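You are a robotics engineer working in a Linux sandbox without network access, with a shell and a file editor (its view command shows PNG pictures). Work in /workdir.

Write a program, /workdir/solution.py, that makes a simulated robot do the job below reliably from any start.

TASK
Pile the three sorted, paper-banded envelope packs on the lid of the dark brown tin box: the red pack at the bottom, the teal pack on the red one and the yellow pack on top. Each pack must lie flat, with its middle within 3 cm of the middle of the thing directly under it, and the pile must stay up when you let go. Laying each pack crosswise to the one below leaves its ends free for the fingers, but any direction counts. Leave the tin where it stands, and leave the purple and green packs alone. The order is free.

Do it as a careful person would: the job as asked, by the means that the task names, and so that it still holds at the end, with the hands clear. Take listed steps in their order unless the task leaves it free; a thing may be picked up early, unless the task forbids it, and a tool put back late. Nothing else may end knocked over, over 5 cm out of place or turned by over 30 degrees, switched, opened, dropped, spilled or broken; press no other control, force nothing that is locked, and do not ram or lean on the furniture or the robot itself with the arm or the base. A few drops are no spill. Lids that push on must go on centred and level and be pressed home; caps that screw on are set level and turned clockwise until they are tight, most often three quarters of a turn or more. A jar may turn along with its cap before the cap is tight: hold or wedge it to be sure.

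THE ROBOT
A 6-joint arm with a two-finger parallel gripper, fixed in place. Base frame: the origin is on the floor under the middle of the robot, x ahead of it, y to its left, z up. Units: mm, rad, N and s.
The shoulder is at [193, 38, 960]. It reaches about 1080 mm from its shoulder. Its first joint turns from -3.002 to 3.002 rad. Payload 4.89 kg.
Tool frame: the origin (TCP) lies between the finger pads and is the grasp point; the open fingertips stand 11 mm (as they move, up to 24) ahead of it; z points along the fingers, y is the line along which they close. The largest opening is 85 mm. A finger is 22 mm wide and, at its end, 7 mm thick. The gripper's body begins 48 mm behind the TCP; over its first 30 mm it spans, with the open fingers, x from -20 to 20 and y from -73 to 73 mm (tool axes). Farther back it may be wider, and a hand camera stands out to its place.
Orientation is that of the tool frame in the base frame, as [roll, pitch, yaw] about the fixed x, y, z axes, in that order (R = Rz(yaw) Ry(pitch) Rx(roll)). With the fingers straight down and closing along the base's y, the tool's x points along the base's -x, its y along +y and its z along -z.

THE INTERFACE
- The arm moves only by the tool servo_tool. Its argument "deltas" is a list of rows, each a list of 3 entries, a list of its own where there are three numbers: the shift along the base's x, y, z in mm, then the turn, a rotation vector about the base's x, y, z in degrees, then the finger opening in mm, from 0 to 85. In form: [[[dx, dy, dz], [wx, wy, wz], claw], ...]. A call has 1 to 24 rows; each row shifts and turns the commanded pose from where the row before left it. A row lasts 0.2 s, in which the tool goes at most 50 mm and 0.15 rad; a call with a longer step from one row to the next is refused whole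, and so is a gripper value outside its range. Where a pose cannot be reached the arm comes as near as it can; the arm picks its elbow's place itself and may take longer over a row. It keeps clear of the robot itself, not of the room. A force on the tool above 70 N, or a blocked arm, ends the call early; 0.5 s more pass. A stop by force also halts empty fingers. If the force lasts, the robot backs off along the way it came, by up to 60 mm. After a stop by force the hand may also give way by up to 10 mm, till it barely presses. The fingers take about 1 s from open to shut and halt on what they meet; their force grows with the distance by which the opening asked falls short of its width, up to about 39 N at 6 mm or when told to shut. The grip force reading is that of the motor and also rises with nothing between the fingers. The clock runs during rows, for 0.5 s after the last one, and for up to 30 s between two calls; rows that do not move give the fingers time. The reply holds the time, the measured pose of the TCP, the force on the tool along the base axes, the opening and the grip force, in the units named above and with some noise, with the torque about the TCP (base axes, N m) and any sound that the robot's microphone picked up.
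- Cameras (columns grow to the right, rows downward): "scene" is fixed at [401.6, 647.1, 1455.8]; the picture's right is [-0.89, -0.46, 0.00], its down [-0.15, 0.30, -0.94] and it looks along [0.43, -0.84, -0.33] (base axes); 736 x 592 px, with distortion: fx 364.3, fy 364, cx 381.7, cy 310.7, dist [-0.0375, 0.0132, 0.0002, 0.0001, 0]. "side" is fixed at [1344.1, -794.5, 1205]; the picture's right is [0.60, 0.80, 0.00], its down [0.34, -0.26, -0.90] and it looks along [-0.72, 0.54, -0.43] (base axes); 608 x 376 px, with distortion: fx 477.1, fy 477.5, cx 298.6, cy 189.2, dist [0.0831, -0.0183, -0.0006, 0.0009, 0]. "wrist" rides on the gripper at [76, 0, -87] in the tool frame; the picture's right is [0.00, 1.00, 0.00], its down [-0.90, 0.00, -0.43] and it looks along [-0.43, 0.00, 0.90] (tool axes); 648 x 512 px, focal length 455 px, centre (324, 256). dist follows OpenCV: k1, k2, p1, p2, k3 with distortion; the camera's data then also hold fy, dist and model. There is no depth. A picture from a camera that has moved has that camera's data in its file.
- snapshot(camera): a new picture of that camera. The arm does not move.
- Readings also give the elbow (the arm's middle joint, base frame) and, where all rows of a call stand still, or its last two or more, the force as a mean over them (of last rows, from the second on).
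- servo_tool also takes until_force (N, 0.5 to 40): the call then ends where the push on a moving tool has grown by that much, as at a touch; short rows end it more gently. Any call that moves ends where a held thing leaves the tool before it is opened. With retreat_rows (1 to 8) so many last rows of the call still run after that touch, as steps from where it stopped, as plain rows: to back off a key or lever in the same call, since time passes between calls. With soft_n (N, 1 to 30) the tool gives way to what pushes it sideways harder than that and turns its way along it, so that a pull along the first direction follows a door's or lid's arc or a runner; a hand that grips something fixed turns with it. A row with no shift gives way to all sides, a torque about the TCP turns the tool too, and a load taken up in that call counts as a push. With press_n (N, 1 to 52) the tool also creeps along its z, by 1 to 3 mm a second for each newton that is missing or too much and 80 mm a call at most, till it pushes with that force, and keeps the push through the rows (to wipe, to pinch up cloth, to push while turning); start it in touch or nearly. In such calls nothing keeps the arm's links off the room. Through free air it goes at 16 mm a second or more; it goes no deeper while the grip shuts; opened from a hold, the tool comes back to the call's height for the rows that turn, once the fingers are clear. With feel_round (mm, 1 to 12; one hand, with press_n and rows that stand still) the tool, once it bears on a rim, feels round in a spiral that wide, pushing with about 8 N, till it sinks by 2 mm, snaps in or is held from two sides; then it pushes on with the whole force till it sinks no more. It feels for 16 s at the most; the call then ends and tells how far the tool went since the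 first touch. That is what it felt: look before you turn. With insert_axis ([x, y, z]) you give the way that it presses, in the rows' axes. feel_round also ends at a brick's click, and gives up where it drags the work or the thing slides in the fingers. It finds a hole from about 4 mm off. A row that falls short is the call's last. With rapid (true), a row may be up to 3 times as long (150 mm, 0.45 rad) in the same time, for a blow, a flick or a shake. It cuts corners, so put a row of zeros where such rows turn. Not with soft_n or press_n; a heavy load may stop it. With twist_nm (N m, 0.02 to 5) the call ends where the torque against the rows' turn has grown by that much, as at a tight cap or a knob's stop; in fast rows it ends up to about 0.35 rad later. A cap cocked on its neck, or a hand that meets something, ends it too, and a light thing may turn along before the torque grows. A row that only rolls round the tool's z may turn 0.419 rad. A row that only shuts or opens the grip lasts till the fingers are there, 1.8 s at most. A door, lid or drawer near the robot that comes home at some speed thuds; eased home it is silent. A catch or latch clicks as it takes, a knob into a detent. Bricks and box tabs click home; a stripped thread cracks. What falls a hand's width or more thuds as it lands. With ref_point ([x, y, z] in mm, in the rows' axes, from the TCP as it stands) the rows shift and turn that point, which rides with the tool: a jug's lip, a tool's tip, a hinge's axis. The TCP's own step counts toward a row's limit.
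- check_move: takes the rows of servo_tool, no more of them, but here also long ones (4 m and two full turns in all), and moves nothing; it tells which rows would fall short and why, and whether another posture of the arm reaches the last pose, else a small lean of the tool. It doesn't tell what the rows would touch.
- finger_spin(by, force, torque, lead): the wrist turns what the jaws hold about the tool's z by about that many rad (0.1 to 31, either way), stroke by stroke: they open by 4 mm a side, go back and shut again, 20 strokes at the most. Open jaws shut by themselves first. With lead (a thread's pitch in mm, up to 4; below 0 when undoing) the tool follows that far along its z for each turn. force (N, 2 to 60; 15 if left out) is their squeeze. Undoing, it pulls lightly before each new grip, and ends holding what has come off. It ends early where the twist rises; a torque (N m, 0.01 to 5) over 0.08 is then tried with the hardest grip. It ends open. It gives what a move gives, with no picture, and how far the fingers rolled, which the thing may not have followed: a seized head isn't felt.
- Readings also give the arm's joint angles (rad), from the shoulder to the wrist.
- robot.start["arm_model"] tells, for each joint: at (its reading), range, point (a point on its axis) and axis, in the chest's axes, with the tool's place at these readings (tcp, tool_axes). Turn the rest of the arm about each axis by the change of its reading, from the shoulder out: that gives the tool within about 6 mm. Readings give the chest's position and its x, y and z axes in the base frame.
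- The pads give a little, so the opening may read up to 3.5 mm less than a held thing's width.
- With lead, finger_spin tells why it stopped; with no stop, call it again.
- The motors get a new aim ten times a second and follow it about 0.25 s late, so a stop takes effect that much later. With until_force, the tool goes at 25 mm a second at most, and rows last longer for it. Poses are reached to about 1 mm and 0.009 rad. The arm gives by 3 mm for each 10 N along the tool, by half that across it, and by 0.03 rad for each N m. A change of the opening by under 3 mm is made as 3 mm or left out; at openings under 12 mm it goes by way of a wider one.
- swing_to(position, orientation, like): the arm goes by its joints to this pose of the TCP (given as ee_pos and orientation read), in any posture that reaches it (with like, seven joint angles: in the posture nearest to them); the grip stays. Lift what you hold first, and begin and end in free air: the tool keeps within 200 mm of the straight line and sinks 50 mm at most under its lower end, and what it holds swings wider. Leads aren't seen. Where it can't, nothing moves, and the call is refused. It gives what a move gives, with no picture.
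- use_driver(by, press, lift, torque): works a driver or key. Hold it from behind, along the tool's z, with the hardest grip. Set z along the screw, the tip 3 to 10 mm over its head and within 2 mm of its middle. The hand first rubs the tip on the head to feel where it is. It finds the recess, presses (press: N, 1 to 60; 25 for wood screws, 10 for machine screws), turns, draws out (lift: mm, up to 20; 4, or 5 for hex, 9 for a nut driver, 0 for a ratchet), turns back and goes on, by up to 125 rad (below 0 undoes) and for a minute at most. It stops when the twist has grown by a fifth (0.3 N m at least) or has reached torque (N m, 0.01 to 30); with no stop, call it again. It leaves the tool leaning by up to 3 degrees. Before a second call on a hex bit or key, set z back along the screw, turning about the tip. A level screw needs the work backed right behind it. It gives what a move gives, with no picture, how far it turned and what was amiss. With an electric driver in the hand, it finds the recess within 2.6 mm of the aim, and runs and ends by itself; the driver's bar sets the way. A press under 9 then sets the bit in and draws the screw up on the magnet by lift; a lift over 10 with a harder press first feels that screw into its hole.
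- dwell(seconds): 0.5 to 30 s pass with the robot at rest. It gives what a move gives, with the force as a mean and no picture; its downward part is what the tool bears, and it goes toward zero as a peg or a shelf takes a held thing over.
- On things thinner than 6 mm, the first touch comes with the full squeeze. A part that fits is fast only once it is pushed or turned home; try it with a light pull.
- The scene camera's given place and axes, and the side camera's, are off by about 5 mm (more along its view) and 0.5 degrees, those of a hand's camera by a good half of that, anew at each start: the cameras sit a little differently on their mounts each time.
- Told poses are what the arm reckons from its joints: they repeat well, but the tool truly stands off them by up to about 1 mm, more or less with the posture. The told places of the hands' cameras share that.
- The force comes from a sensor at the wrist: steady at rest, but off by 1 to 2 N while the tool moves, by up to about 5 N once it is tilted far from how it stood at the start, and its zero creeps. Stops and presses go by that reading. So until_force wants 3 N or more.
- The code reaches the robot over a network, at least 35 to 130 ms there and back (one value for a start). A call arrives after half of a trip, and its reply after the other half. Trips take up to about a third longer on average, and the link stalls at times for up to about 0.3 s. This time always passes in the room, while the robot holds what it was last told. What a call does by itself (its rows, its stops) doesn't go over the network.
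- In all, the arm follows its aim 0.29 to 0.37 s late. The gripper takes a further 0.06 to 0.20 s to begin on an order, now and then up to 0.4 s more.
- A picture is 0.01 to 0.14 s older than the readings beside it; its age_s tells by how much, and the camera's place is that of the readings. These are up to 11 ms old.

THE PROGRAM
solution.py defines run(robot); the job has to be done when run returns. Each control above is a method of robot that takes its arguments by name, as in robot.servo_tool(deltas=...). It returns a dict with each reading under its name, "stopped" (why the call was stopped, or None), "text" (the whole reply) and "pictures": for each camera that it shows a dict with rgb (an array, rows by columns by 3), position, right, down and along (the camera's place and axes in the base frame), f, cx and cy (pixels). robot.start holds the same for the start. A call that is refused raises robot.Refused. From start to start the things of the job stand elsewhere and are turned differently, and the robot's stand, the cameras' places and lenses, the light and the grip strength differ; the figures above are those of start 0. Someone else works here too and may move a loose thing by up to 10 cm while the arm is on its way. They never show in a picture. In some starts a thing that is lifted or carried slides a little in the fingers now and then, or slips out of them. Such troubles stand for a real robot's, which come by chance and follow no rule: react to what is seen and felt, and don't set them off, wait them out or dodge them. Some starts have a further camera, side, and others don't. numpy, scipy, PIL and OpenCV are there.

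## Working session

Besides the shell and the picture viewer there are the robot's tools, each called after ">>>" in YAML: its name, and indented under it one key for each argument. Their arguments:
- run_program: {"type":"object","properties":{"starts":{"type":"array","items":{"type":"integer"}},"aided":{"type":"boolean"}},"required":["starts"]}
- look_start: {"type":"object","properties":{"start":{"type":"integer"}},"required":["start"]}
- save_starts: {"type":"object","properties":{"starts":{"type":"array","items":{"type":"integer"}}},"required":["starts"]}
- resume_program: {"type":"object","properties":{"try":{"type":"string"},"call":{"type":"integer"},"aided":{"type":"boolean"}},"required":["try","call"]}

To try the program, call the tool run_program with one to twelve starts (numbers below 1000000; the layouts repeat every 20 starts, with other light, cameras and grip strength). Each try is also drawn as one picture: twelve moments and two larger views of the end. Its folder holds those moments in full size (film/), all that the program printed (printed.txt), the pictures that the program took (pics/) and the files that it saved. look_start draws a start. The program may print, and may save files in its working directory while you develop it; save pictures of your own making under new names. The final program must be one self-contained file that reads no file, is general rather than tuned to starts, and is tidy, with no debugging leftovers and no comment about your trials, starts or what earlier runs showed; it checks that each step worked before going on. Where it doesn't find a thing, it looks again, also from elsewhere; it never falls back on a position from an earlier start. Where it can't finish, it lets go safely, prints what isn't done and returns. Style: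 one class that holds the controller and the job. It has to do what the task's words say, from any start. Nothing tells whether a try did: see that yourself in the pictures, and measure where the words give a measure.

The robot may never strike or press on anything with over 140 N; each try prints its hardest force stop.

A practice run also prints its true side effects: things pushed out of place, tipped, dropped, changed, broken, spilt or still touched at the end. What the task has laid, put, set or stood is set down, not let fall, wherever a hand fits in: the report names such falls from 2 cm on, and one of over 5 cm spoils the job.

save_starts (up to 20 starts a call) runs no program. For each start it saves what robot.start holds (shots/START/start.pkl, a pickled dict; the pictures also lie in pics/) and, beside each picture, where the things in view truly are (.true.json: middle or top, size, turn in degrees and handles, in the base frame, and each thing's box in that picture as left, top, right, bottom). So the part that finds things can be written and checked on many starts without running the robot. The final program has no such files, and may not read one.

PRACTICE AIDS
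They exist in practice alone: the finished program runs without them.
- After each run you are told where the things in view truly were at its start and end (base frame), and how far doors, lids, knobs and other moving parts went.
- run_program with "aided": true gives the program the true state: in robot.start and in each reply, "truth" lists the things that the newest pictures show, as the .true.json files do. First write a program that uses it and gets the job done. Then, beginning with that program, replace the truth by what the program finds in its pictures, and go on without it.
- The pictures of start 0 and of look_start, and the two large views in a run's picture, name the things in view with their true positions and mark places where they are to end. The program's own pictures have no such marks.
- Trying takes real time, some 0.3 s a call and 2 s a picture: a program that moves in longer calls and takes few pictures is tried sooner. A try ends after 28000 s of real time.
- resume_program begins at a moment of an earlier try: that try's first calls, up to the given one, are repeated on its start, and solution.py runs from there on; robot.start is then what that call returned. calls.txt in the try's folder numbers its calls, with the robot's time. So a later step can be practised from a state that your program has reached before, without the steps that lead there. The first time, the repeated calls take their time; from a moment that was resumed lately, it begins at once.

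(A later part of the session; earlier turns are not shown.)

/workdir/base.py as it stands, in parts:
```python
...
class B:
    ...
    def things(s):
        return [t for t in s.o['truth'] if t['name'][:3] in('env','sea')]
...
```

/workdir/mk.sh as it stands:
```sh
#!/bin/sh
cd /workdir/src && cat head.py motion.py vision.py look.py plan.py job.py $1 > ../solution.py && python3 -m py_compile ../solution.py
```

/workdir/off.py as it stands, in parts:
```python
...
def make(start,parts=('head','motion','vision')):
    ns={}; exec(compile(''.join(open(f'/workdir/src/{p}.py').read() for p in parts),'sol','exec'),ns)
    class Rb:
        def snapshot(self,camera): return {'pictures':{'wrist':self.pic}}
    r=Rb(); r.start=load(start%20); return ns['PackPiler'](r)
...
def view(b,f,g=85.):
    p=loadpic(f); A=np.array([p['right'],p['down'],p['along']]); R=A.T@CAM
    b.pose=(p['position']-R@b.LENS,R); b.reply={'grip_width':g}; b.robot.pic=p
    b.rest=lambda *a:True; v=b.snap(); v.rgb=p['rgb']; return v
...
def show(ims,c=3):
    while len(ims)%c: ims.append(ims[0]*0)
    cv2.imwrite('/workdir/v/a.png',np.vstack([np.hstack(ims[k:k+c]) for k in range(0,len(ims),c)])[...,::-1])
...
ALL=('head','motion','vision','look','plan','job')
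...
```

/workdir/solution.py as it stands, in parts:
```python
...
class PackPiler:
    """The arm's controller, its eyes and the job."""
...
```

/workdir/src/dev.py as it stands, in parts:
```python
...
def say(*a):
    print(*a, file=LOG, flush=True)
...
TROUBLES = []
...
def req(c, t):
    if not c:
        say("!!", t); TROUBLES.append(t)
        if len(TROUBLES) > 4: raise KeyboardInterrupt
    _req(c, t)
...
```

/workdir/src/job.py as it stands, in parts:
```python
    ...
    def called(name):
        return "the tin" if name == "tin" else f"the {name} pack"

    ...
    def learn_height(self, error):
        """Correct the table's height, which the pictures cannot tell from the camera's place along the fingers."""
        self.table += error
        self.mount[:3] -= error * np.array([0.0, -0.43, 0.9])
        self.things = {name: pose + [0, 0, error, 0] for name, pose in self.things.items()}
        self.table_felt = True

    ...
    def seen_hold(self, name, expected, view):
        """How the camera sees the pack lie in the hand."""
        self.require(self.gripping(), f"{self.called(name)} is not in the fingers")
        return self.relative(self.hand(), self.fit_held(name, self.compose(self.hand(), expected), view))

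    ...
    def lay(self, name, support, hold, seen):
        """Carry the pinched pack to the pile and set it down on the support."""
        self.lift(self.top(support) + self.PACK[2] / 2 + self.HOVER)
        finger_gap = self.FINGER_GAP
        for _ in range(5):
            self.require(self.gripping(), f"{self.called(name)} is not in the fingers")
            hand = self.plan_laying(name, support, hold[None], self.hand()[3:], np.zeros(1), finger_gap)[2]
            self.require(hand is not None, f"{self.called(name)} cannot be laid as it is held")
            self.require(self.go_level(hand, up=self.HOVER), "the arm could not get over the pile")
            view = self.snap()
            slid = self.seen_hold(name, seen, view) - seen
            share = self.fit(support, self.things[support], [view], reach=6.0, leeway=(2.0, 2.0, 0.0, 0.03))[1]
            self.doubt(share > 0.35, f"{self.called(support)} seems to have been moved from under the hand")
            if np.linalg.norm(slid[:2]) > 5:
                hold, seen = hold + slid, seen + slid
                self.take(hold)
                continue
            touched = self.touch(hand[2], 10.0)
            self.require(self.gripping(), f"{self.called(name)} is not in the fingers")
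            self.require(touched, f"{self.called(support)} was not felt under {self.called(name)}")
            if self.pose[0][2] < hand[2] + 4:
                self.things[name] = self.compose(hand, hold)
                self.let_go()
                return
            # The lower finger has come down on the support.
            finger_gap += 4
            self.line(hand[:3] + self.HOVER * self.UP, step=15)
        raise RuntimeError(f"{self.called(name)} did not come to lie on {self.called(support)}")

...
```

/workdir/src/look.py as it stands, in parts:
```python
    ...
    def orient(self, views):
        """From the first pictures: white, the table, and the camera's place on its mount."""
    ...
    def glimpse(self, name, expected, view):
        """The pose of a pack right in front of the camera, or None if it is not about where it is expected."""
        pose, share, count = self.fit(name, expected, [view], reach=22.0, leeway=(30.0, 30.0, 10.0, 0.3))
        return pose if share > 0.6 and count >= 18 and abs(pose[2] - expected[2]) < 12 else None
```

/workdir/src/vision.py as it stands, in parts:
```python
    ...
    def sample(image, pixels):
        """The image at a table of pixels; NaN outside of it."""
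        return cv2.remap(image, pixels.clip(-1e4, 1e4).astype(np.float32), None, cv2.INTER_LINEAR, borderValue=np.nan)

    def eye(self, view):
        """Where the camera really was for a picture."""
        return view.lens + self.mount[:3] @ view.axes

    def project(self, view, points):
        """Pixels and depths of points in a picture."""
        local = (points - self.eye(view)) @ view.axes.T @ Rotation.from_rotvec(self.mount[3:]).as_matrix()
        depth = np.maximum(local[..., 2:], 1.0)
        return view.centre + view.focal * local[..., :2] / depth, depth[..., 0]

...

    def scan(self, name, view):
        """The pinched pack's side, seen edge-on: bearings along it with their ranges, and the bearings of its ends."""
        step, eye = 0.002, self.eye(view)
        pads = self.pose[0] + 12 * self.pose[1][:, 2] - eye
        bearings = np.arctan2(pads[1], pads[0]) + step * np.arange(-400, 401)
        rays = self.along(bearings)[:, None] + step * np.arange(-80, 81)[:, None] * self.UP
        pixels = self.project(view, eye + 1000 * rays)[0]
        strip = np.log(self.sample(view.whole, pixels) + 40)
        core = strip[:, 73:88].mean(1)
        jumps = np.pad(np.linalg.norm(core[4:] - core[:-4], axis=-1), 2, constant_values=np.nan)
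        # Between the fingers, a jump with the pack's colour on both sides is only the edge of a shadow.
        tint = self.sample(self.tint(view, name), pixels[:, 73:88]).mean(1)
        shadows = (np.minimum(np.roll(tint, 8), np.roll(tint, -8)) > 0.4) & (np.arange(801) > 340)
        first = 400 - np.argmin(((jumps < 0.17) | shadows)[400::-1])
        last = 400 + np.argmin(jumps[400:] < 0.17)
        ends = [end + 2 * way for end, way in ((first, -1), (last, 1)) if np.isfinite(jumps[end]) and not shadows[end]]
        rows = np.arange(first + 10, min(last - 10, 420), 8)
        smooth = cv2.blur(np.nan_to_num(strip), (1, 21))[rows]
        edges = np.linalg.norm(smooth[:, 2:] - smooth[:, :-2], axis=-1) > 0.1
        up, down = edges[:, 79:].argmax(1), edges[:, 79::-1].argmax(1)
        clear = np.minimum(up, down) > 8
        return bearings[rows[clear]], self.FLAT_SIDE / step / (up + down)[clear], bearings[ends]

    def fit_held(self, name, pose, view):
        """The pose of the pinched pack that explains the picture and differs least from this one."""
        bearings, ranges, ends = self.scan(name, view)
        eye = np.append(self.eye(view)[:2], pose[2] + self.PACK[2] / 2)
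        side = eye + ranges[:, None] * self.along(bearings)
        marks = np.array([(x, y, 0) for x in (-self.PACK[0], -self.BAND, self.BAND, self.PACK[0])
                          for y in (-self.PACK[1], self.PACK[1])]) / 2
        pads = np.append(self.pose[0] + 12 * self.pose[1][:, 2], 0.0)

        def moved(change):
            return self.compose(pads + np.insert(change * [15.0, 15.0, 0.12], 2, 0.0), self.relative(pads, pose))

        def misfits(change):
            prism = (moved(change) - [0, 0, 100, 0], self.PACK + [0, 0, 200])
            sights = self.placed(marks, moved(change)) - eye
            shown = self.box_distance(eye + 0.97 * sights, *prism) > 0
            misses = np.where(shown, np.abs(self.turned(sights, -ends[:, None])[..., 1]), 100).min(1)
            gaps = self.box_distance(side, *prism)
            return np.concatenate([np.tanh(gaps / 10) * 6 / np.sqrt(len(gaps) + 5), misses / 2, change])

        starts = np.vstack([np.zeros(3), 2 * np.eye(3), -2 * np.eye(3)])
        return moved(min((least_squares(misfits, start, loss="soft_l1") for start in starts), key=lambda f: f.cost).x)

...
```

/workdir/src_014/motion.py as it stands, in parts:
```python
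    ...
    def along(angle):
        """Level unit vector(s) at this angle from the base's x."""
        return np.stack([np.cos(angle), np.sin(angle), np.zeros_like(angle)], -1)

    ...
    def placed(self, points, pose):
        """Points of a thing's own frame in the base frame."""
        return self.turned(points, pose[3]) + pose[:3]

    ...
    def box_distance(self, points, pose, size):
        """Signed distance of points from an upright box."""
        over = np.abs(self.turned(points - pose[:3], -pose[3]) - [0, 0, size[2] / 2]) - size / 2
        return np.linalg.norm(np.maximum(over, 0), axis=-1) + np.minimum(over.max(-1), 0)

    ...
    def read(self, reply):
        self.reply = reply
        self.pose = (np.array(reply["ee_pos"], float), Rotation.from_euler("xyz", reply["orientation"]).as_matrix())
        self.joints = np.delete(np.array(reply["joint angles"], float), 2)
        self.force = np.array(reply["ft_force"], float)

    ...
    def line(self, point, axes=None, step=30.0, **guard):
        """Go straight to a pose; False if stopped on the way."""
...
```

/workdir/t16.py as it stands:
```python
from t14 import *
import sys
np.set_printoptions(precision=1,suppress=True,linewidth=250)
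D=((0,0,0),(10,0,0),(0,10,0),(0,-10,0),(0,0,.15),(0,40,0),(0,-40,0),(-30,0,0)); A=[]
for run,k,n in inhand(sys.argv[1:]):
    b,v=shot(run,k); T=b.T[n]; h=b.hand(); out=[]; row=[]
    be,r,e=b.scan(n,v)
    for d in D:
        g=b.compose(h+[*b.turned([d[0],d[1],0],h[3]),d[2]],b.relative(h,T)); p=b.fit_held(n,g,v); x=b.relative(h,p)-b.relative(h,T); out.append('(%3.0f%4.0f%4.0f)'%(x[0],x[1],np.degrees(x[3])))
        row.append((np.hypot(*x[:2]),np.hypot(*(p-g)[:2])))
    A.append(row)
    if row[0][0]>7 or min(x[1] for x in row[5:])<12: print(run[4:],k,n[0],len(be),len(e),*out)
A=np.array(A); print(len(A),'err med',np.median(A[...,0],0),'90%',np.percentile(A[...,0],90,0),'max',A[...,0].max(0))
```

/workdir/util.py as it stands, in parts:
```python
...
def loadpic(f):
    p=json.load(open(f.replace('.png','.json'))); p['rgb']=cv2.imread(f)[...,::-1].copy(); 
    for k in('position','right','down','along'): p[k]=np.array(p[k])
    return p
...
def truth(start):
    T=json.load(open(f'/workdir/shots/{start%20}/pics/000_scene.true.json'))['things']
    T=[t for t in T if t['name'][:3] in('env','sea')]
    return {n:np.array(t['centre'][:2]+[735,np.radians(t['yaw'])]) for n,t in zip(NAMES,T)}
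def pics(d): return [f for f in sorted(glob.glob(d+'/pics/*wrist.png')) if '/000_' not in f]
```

>>> run_program:
  starts: [101,102,103,104,105,106,107,108,109,110,111,112]

```text
start 101: the program ran to its end; ended at 342 s after 191 calls; force stops 0; side effects: none; picture: runs/016_start101/film.png
truly, at the start (base frame, mm): envelope pack middle [863.0, 87.0, 743.0], turned 0.0 degrees; sealed keepsake tin middle [865.0, -192.0, 782.0], turned -129.0 degrees; envelope pack middle [728.0, -370.0, 743.0], turned 0.0 degrees; envelope pack middle [675.0, 259.0, 743.0], turned 0.0 degrees
truly, at the end (base frame, mm): envelope pack middle [857.0, -188.0, 838.0], turned 26.0 degrees; sealed keepsake tin middle [865.0, -192.0, 782.0], turned -129.0 degrees; envelope pack middle [852.0, -178.0, 854.0], turned -48.0 degrees; envelope pack middle [846.0, -186.0, 870.0], turned 4.0 degrees
truly, parts that move: turning tool caddy basket turns from 0 (shut) to 360 (open) degrees: -0 at the start, -0 to -0 on the way, -0 at the end
Done: the red pack lies 9 mm from the middle of the tin.
Done: the teal pack lies 10 mm from the middle of the red pack.
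Done: the yellow pack lies 9 mm from the middle of the teal pack.

start 102: the program ran to its end; ended at 332 s after 194 calls; force stops 0; side effects: none; picture: runs/016_start102/film.png
truly, at the start (base frame, mm): envelope pack middle [833.0, -182.0, 743.0], turned 0.0 degrees; sealed keepsake tin middle [725.0, -379.0, 782.0], turned -19.0 degrees; envelope pack middle [747.0, -601.0, 743.0], turned 0.0 degrees; envelope pack middle [805.0, -11.0, 743.0], turned 0.0 degrees
truly, at the end (base frame, mm): envelope pack middle [722.0, -386.0, 838.0], turned 28.0 degrees; sealed keepsake tin middle [725.0, -379.0, 782.0], turned -19.0 degrees; envelope pack middle [717.0, -375.0, 854.0], turned 0.0 degrees; envelope pack middle [717.0, -365.0, 870.0], turned -55.0 degrees
truly, parts that move: turning tool caddy basket turns from 0 (shut) to 360 (open) degrees: -0 at the start, -0 to -0 on the way, -0 at the end
Done: the red pack lies 7 mm from the middle of the tin.
Done: the teal pack lies 12 mm from the middle of the red pack.
Done: the yellow pack lies 11 mm from the middle of the teal pack.

start 103: the program ran to its end; ended at 329 s after 203 calls; force stops 0; side effects: none; picture: runs/016_start103/film.png
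truly, at the start (base frame, mm): envelope pack middle [680.0, -57.0, 743.0], turned 0.0 degrees; sealed keepsake tin middle [621.0, -253.0, 782.0], turned -90.0 degrees; envelope pack middle [815.0, -336.0, 743.0], turned 0.0 degrees; envelope pack middle [652.0, 190.0, 743.0], turned 0.0 degrees
truly, at the end (base frame, mm): envelope pack middle [620.0, -252.0, 838.0], turned 23.0 degrees; sealed keepsake tin middle [621.0, -253.0, 782.0], turned -90.0 degrees; envelope pack middle [616.0, -239.0, 854.0], turned 1.0 degrees; envelope pack middle [623.0, -227.0, 870.0], turned -56.0 degrees
truly, parts that move: turning tool caddy basket turns from 0 (shut) to 360 (open) degrees: -0 at the start, -0 to -0 on the way, -0 at the end
Done: the red pack lies 2 mm from the middle of the tin.
Done: the teal pack lies 13 mm from the middle of the red pack.
Done: the yellow pack lies 15 mm from the middle of the teal pack.

start 104: the program ran to its end; ended at 373 s after 203 calls; force stops 0; side effects: none; picture: runs/016_start104/film.png
truly, at the start (base frame, mm): envelope pack middle [868.0, -177.0, 743.0], turned 0.0 degrees; sealed keepsake tin middle [811.0, -349.0, 782.0], turned -153.0 degrees; envelope pack middle [787.0, -615.0, 743.0], turned 0.0 degrees; envelope pack middle [672.0, -62.0, 743.0], turned 0.0 degrees; felt pen middle [935.0, 282.0, 860.0], turned -90.0 degrees; black caddy cup middle [937.0, 197.0, 827.0], turned -90.0 degrees
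truly, at the end (base frame, mm): envelope pack middle [809.0, -342.0, 838.0], turned -87.0 degrees; sealed keepsake tin middle [811.0, -349.0, 782.0], turned -153.0 degrees; envelope pack middle [794.0, -343.0, 854.0], turned 15.0 degrees; envelope pack middle [792.0, -335.0, 870.0], turned -57.0 degrees
truly, parts that move: turning tool caddy basket turns from 0 (shut) to 360 (open) degrees: -0 at the start, -0 to -0 on the way, -0 at the end
Done: the red pack lies 16 mm from the middle of the tin.
Done: the teal pack lies 14 mm from the middle of the red pack.
Done: the yellow pack lies 10 mm from the middle of the teal pack.

start 105: the program ran to its end; ended at 316 s after 187 calls; force stops 0; side effects: none; picture: runs/016_start105/film.png
truly, at the start (base frame, mm): envelope pack middle [753.0, -74.0, 743.0], turned 0.0 degrees; sealed keepsake tin middle [886.0, -216.0, 782.0], turned -162.0 degrees; envelope pack middle [651.0, -317.0, 743.0], turned 0.0 degrees; envelope pack middle [737.0, 204.0, 743.0], turned 0.0 degrees
truly, at the end (base frame, mm): envelope pack middle [883.0, -228.0, 838.0], turned 61.0 degrees; sealed keepsake tin middle [886.0, -216.0, 782.0], turned -162.0 degrees; envelope pack middle [874.0, -223.0, 854.0], turned 30.0 degrees; envelope pack middle [870.0, -214.0, 870.0], turned -29.0 degrees
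truly, parts that move: turning tool caddy basket turns from 0 (shut) to 360 (open) degrees: -0 at the start, -0 to -0 on the way, -0 at the end
Done: the red pack lies 12 mm from the middle of the tin.
Done: the teal pack lies 10 mm from the middle of the red pack.
Done: the yellow pack lies 10 mm from the middle of the teal pack.

start 106: the program ran to its end; ended at 363 s after 198 calls; force stops 0; side effects: none; picture: runs/016_start106/film.png
truly, at the start (base frame, mm): envelope pack middle [814.0, -198.0, 743.0], turned 0.0 degrees; sealed keepsake tin middle [898.0, -356.0, 782.0], turned -168.0 degrees; envelope pack middle [850.0, -671.0, 743.0], turned 0.0 degrees; envelope pack middle [661.0, -67.0, 743.0], turned 0.0 degrees
truly, at the end (base frame, mm): envelope pack middle [894.0, -347.0, 838.0], turned -57.0 degrees; sealed keepsake tin middle [898.0, -356.0, 782.0], turned -168.0 degrees; envelope pack middle [885.0, -351.0, 854.0], turned 52.0 degrees; envelope pack middle [878.0, -344.0, 870.0], turned -22.0 degrees
Done: the red pack lies 10 mm from the middle of the tin.
Done: the teal pack lies 9 mm from the middle of the red pack.
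Done: the yellow pack lies 11 mm from the middle of the teal pack.

start 107: the program ran to its end; ended at 333 s after 194 calls; force stops 0; side effects: none; picture: runs/016_start107/film.png
truly, at the start (base frame, mm): envelope pack middle [730.0, 89.0, 743.0], turned 0.0 degrees; sealed keepsake tin middle [829.0, -87.0, 782.0], turned 145.0 degrees; envelope pack middle [848.0, -265.0, 743.0], turned 0.0 degrees; envelope pack middle [747.0, 225.0, 743.0], turned 0.0 degrees; felt pen middle [935.0, 282.0, 860.0], turned -90.0 degrees
truly, at the end (base frame, mm): envelope pack middle [823.0, -94.0, 838.0], turned 33.0 degrees; sealed keepsake tin middle [829.0, -87.0, 782.0], turned 145.0 degrees; envelope pack middle [814.0, -83.0, 854.0], turned -7.0 degrees; envelope pack middle [816.0, -73.0, 870.0], turned -59.0 degrees; black caddy cup middle [937.0, 197.0, 827.0], turned -90.0 degrees
truly, parts that move: turning tool caddy basket turns from 0 (shut) to 360 (open) degrees: -0 at the start, -0 to -0 on the way, -0 at the end
Done: the red pack lies 10 mm from the middle of the tin.
Done: the teal pack lies 14 mm from the middle of the red pack.
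Done: the yellow pack lies 11 mm from the middle of the teal pack.

start 108: the program ran to its end; ended at 446 s after 235 calls; force stops 0; side effects: none; picture: runs/016_start108/film.png
truly, at the start (base frame, mm): envelope pack middle [795.0, -145.0, 743.0], turned 0.0 degrees; sealed keepsake tin middle [729.0, -352.0, 782.0], turned 32.0 degrees; envelope pack middle [672.0, -582.0, 743.0], turned 0.0 degrees; envelope pack middle [686.0, 66.0, 743.0], turned 0.0 degrees
truly, at the end (base frame, mm): envelope pack middle [725.0, -343.0, 838.0], turned 8.0 degrees; sealed keepsake tin middle [729.0, -352.0, 782.0], turned 32.0 degrees; envelope pack middle [724.0, -333.0, 854.0], turned -42.0 degrees; envelope pack middle [734.0, -323.0, 870.0], turned -87.0 degrees
truly, parts that move: turning tool caddy basket turns from 0 (shut) to 360 (open) degrees: -0 at the start, -0 to -0 on the way, -0 at the end
Looking again: the red pack seems to have been moved at the edge.
Done: the red pack lies 8 mm from the middle of the tin.
Done: the teal pack lies 10 mm from the middle of the red pack.
Done: the yellow pack lies 14 mm from the middle of the teal pack.

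start 109: the program ran to its end; ended at 348 s after 199 calls; force stops 0; side effects: none; picture: runs/016_start109/film.png
truly, at the start (base frame, mm): envelope pack middle [866.0, -35.0, 743.0], turned 0.0 degrees; sealed keepsake tin middle [723.0, -242.0, 782.0], turned -40.0 degrees; envelope pack middle [770.0, -439.0, 743.0], turned 0.0 degrees; envelope pack middle [723.0, 204.0, 743.0], turned 0.0 degrees
truly, at the end (base frame, mm): envelope pack middle [720.0, -252.0, 838.0], turned 20.0 degrees; sealed keepsake tin middle [723.0, -242.0, 782.0], turned -40.0 degrees; envelope pack middle [717.0, -242.0, 854.0], turned -15.0 degrees; envelope pack middle [728.0, -237.0, 870.0], turned -70.0 degrees
truly, parts that move: turning tool caddy basket turns from 0 (shut) to 360 (open) degrees: -0 at the start, -0 to -0 on the way, -0 at the end
Done: the red pack lies 11 mm from the middle of the tin.
Done: the teal pack lies 10 mm from the middle of the red pack.
Done: the yellow pack lies 13 mm from the middle of the teal pack.

start 110: the program ran to its end; ended at 411 s after 230 calls; force stops 0; side effects: none; picture: runs/016_start110/film.png
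truly, at the start (base frame, mm): envelope pack middle [772.0, -51.0, 743.0], turned 0.0 degrees; sealed keepsake tin middle [879.0, -245.0, 782.0], turned -170.0 degrees; envelope pack middle [700.0, -311.0, 743.0], turned 0.0 degrees; envelope pack middle [691.0, 205.0, 743.0], turned 0.0 degrees
truly, at the end (base frame, mm): envelope pack middle [881.0, -252.0, 838.0], turned 57.0 degrees; sealed keepsake tin middle [879.0, -245.0, 782.0], turned -170.0 degrees; envelope pack middle [869.0, -245.0, 854.0], turned 30.0 degrees; envelope pack middle [864.0, -237.0, 870.0], turned -35.0 degrees
truly, parts that move: turning tool caddy basket turns from 0 (shut) to 360 (open) degrees: -0 at the start, -0 to -0 on the way, -0 at the end
Looking again: the red pack seems to have been moved at the edge.
Done: the red pack lies 8 mm from the middle of the tin.
Done: the teal pack lies 14 mm from the middle of the red pack.
Done: the yellow pack lies 10 mm from the middle of the teal pack.

start 111: the program ran to its end; ended at 364 s after 204 calls; force stops 0; side effects: none; picture: runs/016_start111/film.png
truly, at the start (base frame, mm): envelope pack middle [705.0, -49.0, 743.0], turned 0.0 degrees; sealed keepsake tin middle [825.0, -246.0, 782.0], turned -160.0 degrees; envelope pack middle [949.0, -433.0, 743.0], turned 0.0 degrees; envelope pack middle [902.0, 68.0, 743.0], turned 0.0 degrees
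truly, at the end (base frame, mm): envelope pack middle [820.0, -238.0, 838.0], turned -82.0 degrees; sealed keepsake tin middle [825.0, -246.0, 782.0], turned -160.0 degrees; envelope pack middle [814.0, -240.0, 854.0], turned 49.0 degrees; envelope pack middle [811.0, -235.0, 870.0], turned 3.0 degrees
truly, parts that move: turning tool caddy basket turns from 0 (shut) to 360 (open) degrees: -0 at the start, -0 to -0 on the way, -0 at the end
Done: the red pack lies 9 mm from the middle of the tin.
Done: the teal pack lies 5 mm from the middle of the red pack.
Done: the yellow pack lies 7 mm from the middle of the teal pack.

start 112: the program ran to its end; ended at 355 s after 204 calls; force stops 0; side effects: none; picture: runs/016_start112/film.png
truly, at the start (base frame, mm): envelope pack middle [661.0, -192.0, 743.0], turned 0.0 degrees; sealed keepsake tin middle [750.0, -357.0, 782.0], turned 162.0 degrees; envelope pack middle [655.0, -508.0, 743.0], turned 0.0 degrees; envelope pack middle [765.0, 34.0, 743.0], turned 0.0 degrees
truly, at the end (base frame, mm): envelope pack middle [753.0, -363.0, 838.0], turned 28.0 degrees; sealed keepsake tin middle [750.0, -357.0, 782.0], turned 162.0 degrees; envelope pack middle [750.0, -355.0, 854.0], turned -43.0 degrees; envelope pack middle [736.0, -356.0, 870.0], turned 5.0 degrees
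truly, parts that move: turning tool caddy basket turns from 0 (shut) to 360 (open) degrees: -0 at the start, -0 to -0 on the way, -0 at the end
Done: the red pack lies 7 mm from the middle of the tin.
Done: the teal pack lies 9 mm from the middle of the red pack.
Done: the yellow pack lies 14 mm from the middle of the teal pack.
```

```bash
cd /workdir; cp solution.py base_016.py; python3 - <<'E'
from off import *
ims=[]
for r in ('016_start108','016_start110'):
    fs=pics('runs/'+r); print([f[-13:-10] for f in fs[:22]])
    for k in (8,9,10,18,19):
        p=loadpic(fs[k]); m=np.ascontiguousarray((255*(p['rgb']/255.)**.6).astype('u1')); cv2.putText(m,fs[k][-13:-10],(10,30),0,1,(255,0,0),2)
        ims.append(cv2.resize(m,None,fx=.6,fy=.6,interpolation=cv2.INTER_AREA))
show(ims,5)
E
```

```text
['003', '007', '010', '014', '018', '022', '034', '041', '044', '057', '069', '072', '076', '079', '083', '087', '096', '109', '119', '133', '136', '140']
['004', '007', '011', '014', '018', '022', '033', '039', '043', '055', '067', '071', '074', '078', '081', '085', '094', '107', '114', '128', '131', '135']
```

View /workdir/v/a.png

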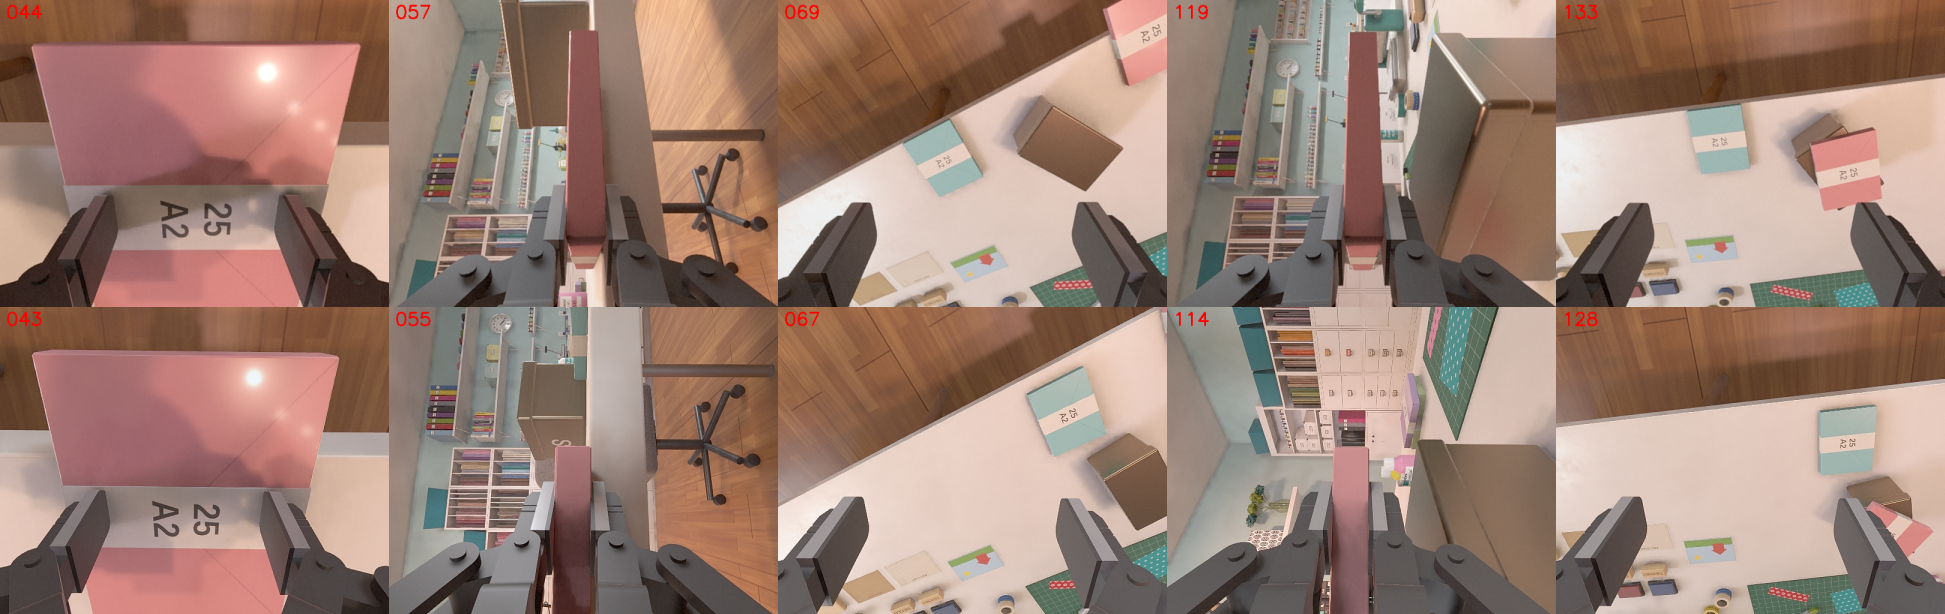

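```bash
cd /workdir; cat > t27.py <<'E'
from off import *
np.set_printoptions(precision=1,suppress=True,linewidth=250)
ims=[]
for r in ('016_start108','016_start110'):
    fs=pics('runs/'+r); b=make(0,ALL); V=[view(b,f) for f in fs[:5]]; b.orient(V); b.learn_height(735-b.table)
    v=view(b,fs[8],70.); c=np.array([b.pose[0][0],b.pose[0][1],735,0]); T=b.glimpse('red',c,v); T[2]=735; print(T)
    for k in (9,17):
        v=view(b,fs[k],15.6); be,rr,e=b.scan('red',v); eye=b.eye(v)
        m=np.ascontiguousarray((255*(v.rgb/255.)**.6).astype('u1'))
        for x,y in zip(be,rr):
            for s in(-1,1):
                q=b.project(v,eye+y*b.along(x)+[0,0,s*6.9])[0]; cv2.circle(m,tuple(q.round().astype(int)),1,(255,0,255),-1)
        for x in e:
            q=b.project(v,eye+100*b.along(x)+np.array([[0,0,-12],[0,0,12]]))[0].round().astype(int); cv2.line(m,tuple(q[0]),tuple(q[1]),(255,0,0),1)
        marks=np.array([(x,y,z) for x in (-146,-38,38,146) for y in (-111,111) for z in (0,32)])/2
        for q in b.project(v,b.placed(marks,T))[0]: cv2.circle(m,tuple(q.round().astype(int)),2,(0,255,0),-1)
        ims.append(cv2.resize(m[:,220:430],None,fx=1.5,fy=1.5))
        side=eye+rr[:,None]*b.along(be); print(r,k,b.box_distance(side,T-[0,0,100,0],b.PACK+[0,0,200])[::2], b.mount[:3], b.fit_held('red',T,v)-T)
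show(ims,4)
E
python3 t27.py
```

```text
[ 629.5 -144.9  735.     0. ]
016_start108 9 [73.  -1.1 -5.   0.7  1.7 -1.4  1.7 -1.  -3.6 -2.1 -0.5  2.7 -1.  -1.  -2.7 -0.8 -2.2  3.   0.3 -0.8 -0.1  3.6] [-0.4 -2.   5.6] [ -1.1 -19.3   0.   -0. ]
016_start108 17 [-2.1 -1.7 -0.7  0.3  1.4 -3.7 -2.3 -0.9 -1.5  3.6 -0.3 -0.5 -2.3 -2.2 -2.1 -0.1  3.4  0.6 -0.4  3.2  2.4] [-0.4 -2.   5.6] [ 0.5 -1.4  0.   0. ]
[626.5 -52.  735.   -0. ]
016_start110 9 [-0.7 -1.5 -2.2 -2.8 -1.2 -1.5  0.2 -1.8] [ 5.2  3.1 -1.4] [  9.6 -60.6   0.   -0.7]
016_start110 17 [-2.2 -3.1 -3.8 -4.3 -2.7 -3.1 -1.2  0.6] [ 5.2  3.1 -1.4] [1.2 1.4 0.  0. ]
```

View /workdir/v/a.png

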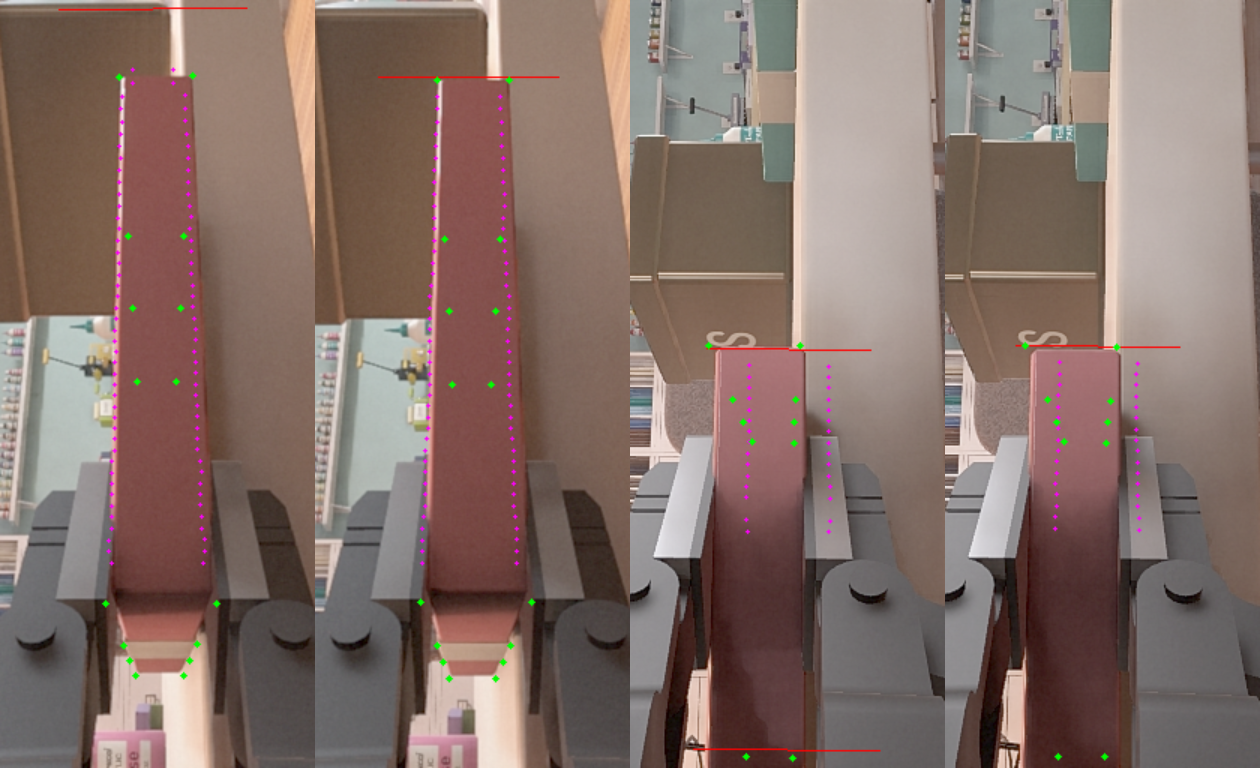

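```bash
cd /workdir; python3 - <<'E'
p='src/vision.py'; s=open(p).read()
old=s[s.index('    def scan(self'):s.index('    def fit_held(self')]
new='''    def scan(self, name, view):
        """The pinched pack's side, seen edge-on: bearings along it with their ranges, and the bearings of its ends."""
        step, eye = 0.002, self.eye(view)
        pads = self.pose[0] + 12 * self.pose[1][:, 2] - eye
        bearings = np.arctan2(pads[1], pads[0]) + step * np.arange(-400, 401)
        slopes = pads[2] / np.linalg.norm(pads) + step * np.arange(-80, 81)
        pixels = self.project(view, eye + 1000 * (self.along(bearings)[:, None] + slopes[:, None] * self.UP))[0]
        strip = np.log(self.sample(view.whole, pixels) + 40)
        core = strip[:, 73:88].mean(1)
        tint = self.sample(self.tint(view, name), pixels[:, 73:88]).mean(1)
        jumps = np.pad(np.linalg.norm(core[4:] - core[:-4], axis=-1), 2, constant_values=np.nan)
        even = (jumps < 0.17) & ~(np.abs(np.roll(tint, 2) - np.roll(tint, -2)) > 0.4)
        # Between the fingers, a jump with the pack's colour on both sides is only the edge of a shadow.
        shadows = (np.minimum(np.roll(tint, 8), np.roll(tint, -8)) > 0.4) & (np.arange(801) > 340)
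        first, last = 400 - np.argmin((even | shadows)[400::-1]), 400 + np.argmin(even[400:])
        ends = [end + 2 * way for end, way in ((first, -1), (last, 1)) if np.isfinite(jumps[end]) and not shadows[end]]
        rows = np.arange(first + 10, min(last - 10, 420), 8)
        smooth = cv2.blur(np.nan_to_num(strip), (1, 21))[rows]
        edges = np.linalg.norm(smooth[:, 2:] - smooth[:, :-2], axis=-1) > 0.1
        up, down = edges[:, 79:].argmax(1), edges[:, 79::-1].argmax(1)
        clear = np.minimum(up, down) > 8
        return bearings[rows[clear]], self.FLAT_SIDE / step / (up + down)[clear], bearings[ends]

'''
s=s.replace(old,new)
s=s.replace("misses / 2, change])","3.5 * np.tanh(misses / 7), change])")
open(p,'w').write(s)
E
python3 t27.py;  python3 t16.py $(ls runs | grep '^01[2345]')
```

```text
[ 629.5 -144.9  735.     0. ]
016_start108 9 [-0.9 -4.8 -1.3 -0.2  0.8 -0.1 -2.8 -1.4 -3.9 -2.3  2.8  0.9 -2.7 -2.6 -2.4 -0.4 -0.1  0.3 -0.7  1.5  2.2] [-0.4 -2.   5.6] [ 1.2 -1.8  0.   0. ]
016_start108 17 [-2.3 -1.9 -0.9 -2.1  1.2 -3.9 -4.6 -3.1 -1.6  3.4 -0.4 -2.4 -2.4 -2.4 -2.2  1.4  1.7 -1.1 -2.1  4.7  0.9] [-0.4 -2.   5.6] [ 0.9 -1.3  0.   0. ]
[626.5 -52.  735.   -0. ]
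016_start110 9 [-2.8 -1.5 -2.2 -0.8 -1.2 -3.5 -8.   0.2] [ 5.2  3.1 -1.4] [1.8 0.3 0.  0. ]
016_start110 17 [-2.4 -3.2 -1.8 -2.3 -0.8  4.6 -1.3  0.6] [ 5.2  3.1 -1.4] [0.2 2.2 0.  0. ]
start0 34 y 46 0 (  1   0   0) (  1   0  -0) (  1  10   0) (  1 -10   0) (  0   5   3) (  1  15   1) (  0 -31   0) (  1  -6   1)
start2 33 y 14 1 (-12  11   5) ( -1   1   1) ( -7   7   1) ( -2   1   1) (-14  12   8) ( -7   8   1) ( -3   1   2) ( -8   7   0)
start2 34 y 14 1 ( -7   7   1) ( -6   7   1) ( -6   7   0) ( -7   7   2) (-12  10   6) ( -6   7  -0) ( -3   2   3) ( -7   6   0)
start3 34 y 49 1 ( -1  -0   0) ( -1   0  -0) ( -1   0  -0) ( -1  -1   1) ( -1   0   2) ( -1   1  -1) ( -1 -30   0) ( -2  -0   1)
start10 35 y 25 0 (  9   5   1) ( 10   2   1) (  7  14   1) ( 12  -4   2) (  8  13   6) ( -1  42   1) ( 14 -13   1) (  4  23   2)
start10 36 y 35 0 (  8   2   0) (  9  -1  -0) (  6  12  -0) ( 11  -7   0) (  7   7   2) (  2  29  -1) ( 13 -15   0) (  3  21   1)
start12 19 r 18 1 (  7  -3  -2) (  8  -3  -2) (  7  -3  -2) (  7  -3  -1) ( -3   1   6) (  8  -3  -2) ( 22 -24  -1) (  6  -2  -1)
start15 33 y 47 1 (  1  -3  -0) (  1  -3  -1) (  1  -3  -1) (  1  -3   0) (  0  -2   2) (  1  -2  -2) (  5 -33   0) (  0  -3   1)
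start6 12 r 47 1 ( -0  -2   0) ( -0  -1  -0) ( -0  -1  -0) ( -1  -2   1) ( -1  -1   3) (  0  -1  -1) (  3 -34   1) ( -1  -2   1)
start9 35 y 48 0 (  1  -5   0) (  1  -6  -0) (  1   9   0) (  1 -10   0) (  0  -1   3) (  1  15   0) (  1 -30   1) (  0  -8   1)
start17 34 y 46 1 ( -2  -1  -1) ( -2  -0  -2) ( -2   1  -2) ( -3  -2  -0) ( -3  -1   0) ( -0   3  -4) ( -8 -37  -1) ( -3  -2  -0)
start17 35 y 46 0 ( -0  -0  -0) ( -0   1  -1) (  1  10  -0) ( -2 -10  -0) ( -0   4   2) (  1  15   0) ( -5 -33  -1) ( -2  -9   0)
start19 33 y 46 0 (  0  -0  -0) (  1  -1  -1) (  0  10  -0) (  0 -10  -0) ( -0   4   2) (  0  16   0) (  0 -33  -0) (  0  -3   1)
start20 34 y 46 0 ( -0   1   1) (  0   2   0) (  1  10   1) ( -2 -14   1) ( -0   6   3) (  1  15   1) ( -4 -33   1) ( -2 -12   2)
start7 34 y 39 1 (  1  -0  -0) (  1  -1  -1) (  1   1   0) (  1  -1  -1) (  1   4   2) (  3  15   3) (-10 -38  -1) (  0   1   1)
202 err med [2.3 2.4 2.6 2.5 3.4 2.6 3.2 2.8] 90% [ 5.2  5.7  6.7  6.1 11.9 15.3 32.1  8.1] max [16.4 10.3 15.5 17.8 18.5 41.5 55.4 59.3]
```

```bash
cd /workdir; python3 - <<'E'
p='src/job.py'; s=open(p).read()
s=s.replace('''            slid = self.seen_hold(name, seen, view) - seen
''','''            now = self.seen_hold(name, hold, view)
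            slid = min(now - seen, now - hold, key=lambda change: np.linalg.norm(change[:2]))
''')
s=s.replace("hold, seen = hold + slid, seen + slid","hold, seen = hold + slid, now")
open(p,'w').write(s)
E
cat > src/fault.py <<'E'

# ---- development only: faults put into the program's own doings, to try its recovery
LAYOUTS = %LAYOUTS%
PLAN = %PLAN%
FAULT = {}
def once(kind, name):
    f = FAULT.get((kind, name))
    if f is not None:
        del FAULT[(kind, name)]; say("?? fault", kind, name, f)
    return f
_lay, _slide, _pinch, _lift, _follow, _snap2 = PackPiler.lay, PackPiler.slide, PackPiler.pinch, PackPiler.lift, PackPiler.follow, PackPiler.snap
CUR = {}
def lay(self, name, support, hold, seen):
    CUR["name"] = name; CUR["n"] = 0
    f = once("off", name)
    if f is not None:
        true = self.things[support].copy(); self.things[support] = true + [*f, 0, 0]
        self.doubts.add(f"{self.called(support)} seems to have been moved from under the hand")
        try: return _lay(self, name, support, hold, seen)
        finally: self.things[support] = true; CUR.clear()
    f = once("support", name)
    if f is not None: self.things[support] = self.things[support] + [*f, 0, 0]
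    try: return _lay(self, name, support, hold, seen)
    finally: CUR.clear()
def follow(self, points, axes, **g):
    if CUR:
        CUR["n"] += 1
        f = FAULT.get(("drop", CUR["name"]))
        if f is not None and CUR["n"] == f[0]:
            once("drop", CUR["name"]); k = max(1, int(len(points) * f[1]))
            _follow(self, points[:k], axes[:k], **g)
            self.opening = 60.0; _follow(self, points[k - 1:k], axes[k - 1:k])
            back = points[k - 1:k] - 40 * axes[k - 1][:, 2]; _follow(self, back, axes[k - 1:k])
            self.opening = 0.0; _follow(self, back, axes[k - 1:k])
            return False
    return _follow(self, points, axes, **g)
def slide(self, name, track, point, axes):
    f = once("slide", name)
    if f is not None:
        self.things[name] = self.things[name] + [*f, 0, 0]; track = track + f; point = point + [*f, 0]
    return _slide(self, name, track, point, axes)
def pinch(self, name, hand):
    f = once("pinch", name)
    if f is not None:
        self.things[name] = self.things[name] + [*f, 0, 0]; hand = hand + [*f, 0, 0]
    return _pinch(self, name, hand)
PackPiler.lay, PackPiler.slide, PackPiler.pinch, PackPiler.follow = lay, slide, pinch, follow
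_run = run
def run(robot):
    t = robot.start["truth"]; t = t["things"] if isinstance(t, dict) else t
    tin = [x for x in t if x["name"][:3] == "sea"][0]["centre"][:2]
    k = int(np.argmin(np.linalg.norm(np.array(LAYOUTS) - tin, axis=1)))
    FAULT.update(PLAN.get(k, {})); _run(robot)
E
cat > mkf.py <<'E'
import sys,util,os
L=[util.truth(s)['tin'][:2].tolist() for s in range(20)]
s=open('src/dev.py').read().replace('len(TROUBLES) > 4','len(TROUBLES) > 6')+open('src/fault.py').read().replace('%LAYOUTS%',repr(L)).replace('%PLAN%',sys.argv[1])
open('src/devf.py','w').write(s); os.system('./mk.sh devf.py')
E
python3 mkf.py "{0:{('off','red'):(-22,0),('off','yellow'):(0,25)},1:{('off','teal'):(-20,10),('slide','red'):(40,50)},2:{('off','red'):(0,-28),('pinch','teal'):(0,40)},3:{('off','teal'):(-5,28),('pinch','yellow'):(-25,0)},4:{('off','yellow'):(-22,-10),('support','red'):(-30,50)},5:{('drop','red'):(2,.3),('support','yellow'):(-50,-40)},6:{('drop','red'):(2,1.)},7:{('drop','teal'):(3,.5)},8:{('drop','red'):(3,.6)},9:{('drop','yellow'):(3,.75)},10:{('drop','teal'):(3,1.)},11:{('drop','red'):(3,.85)}}"; grep -c . solution.py
```

```text
1120
```

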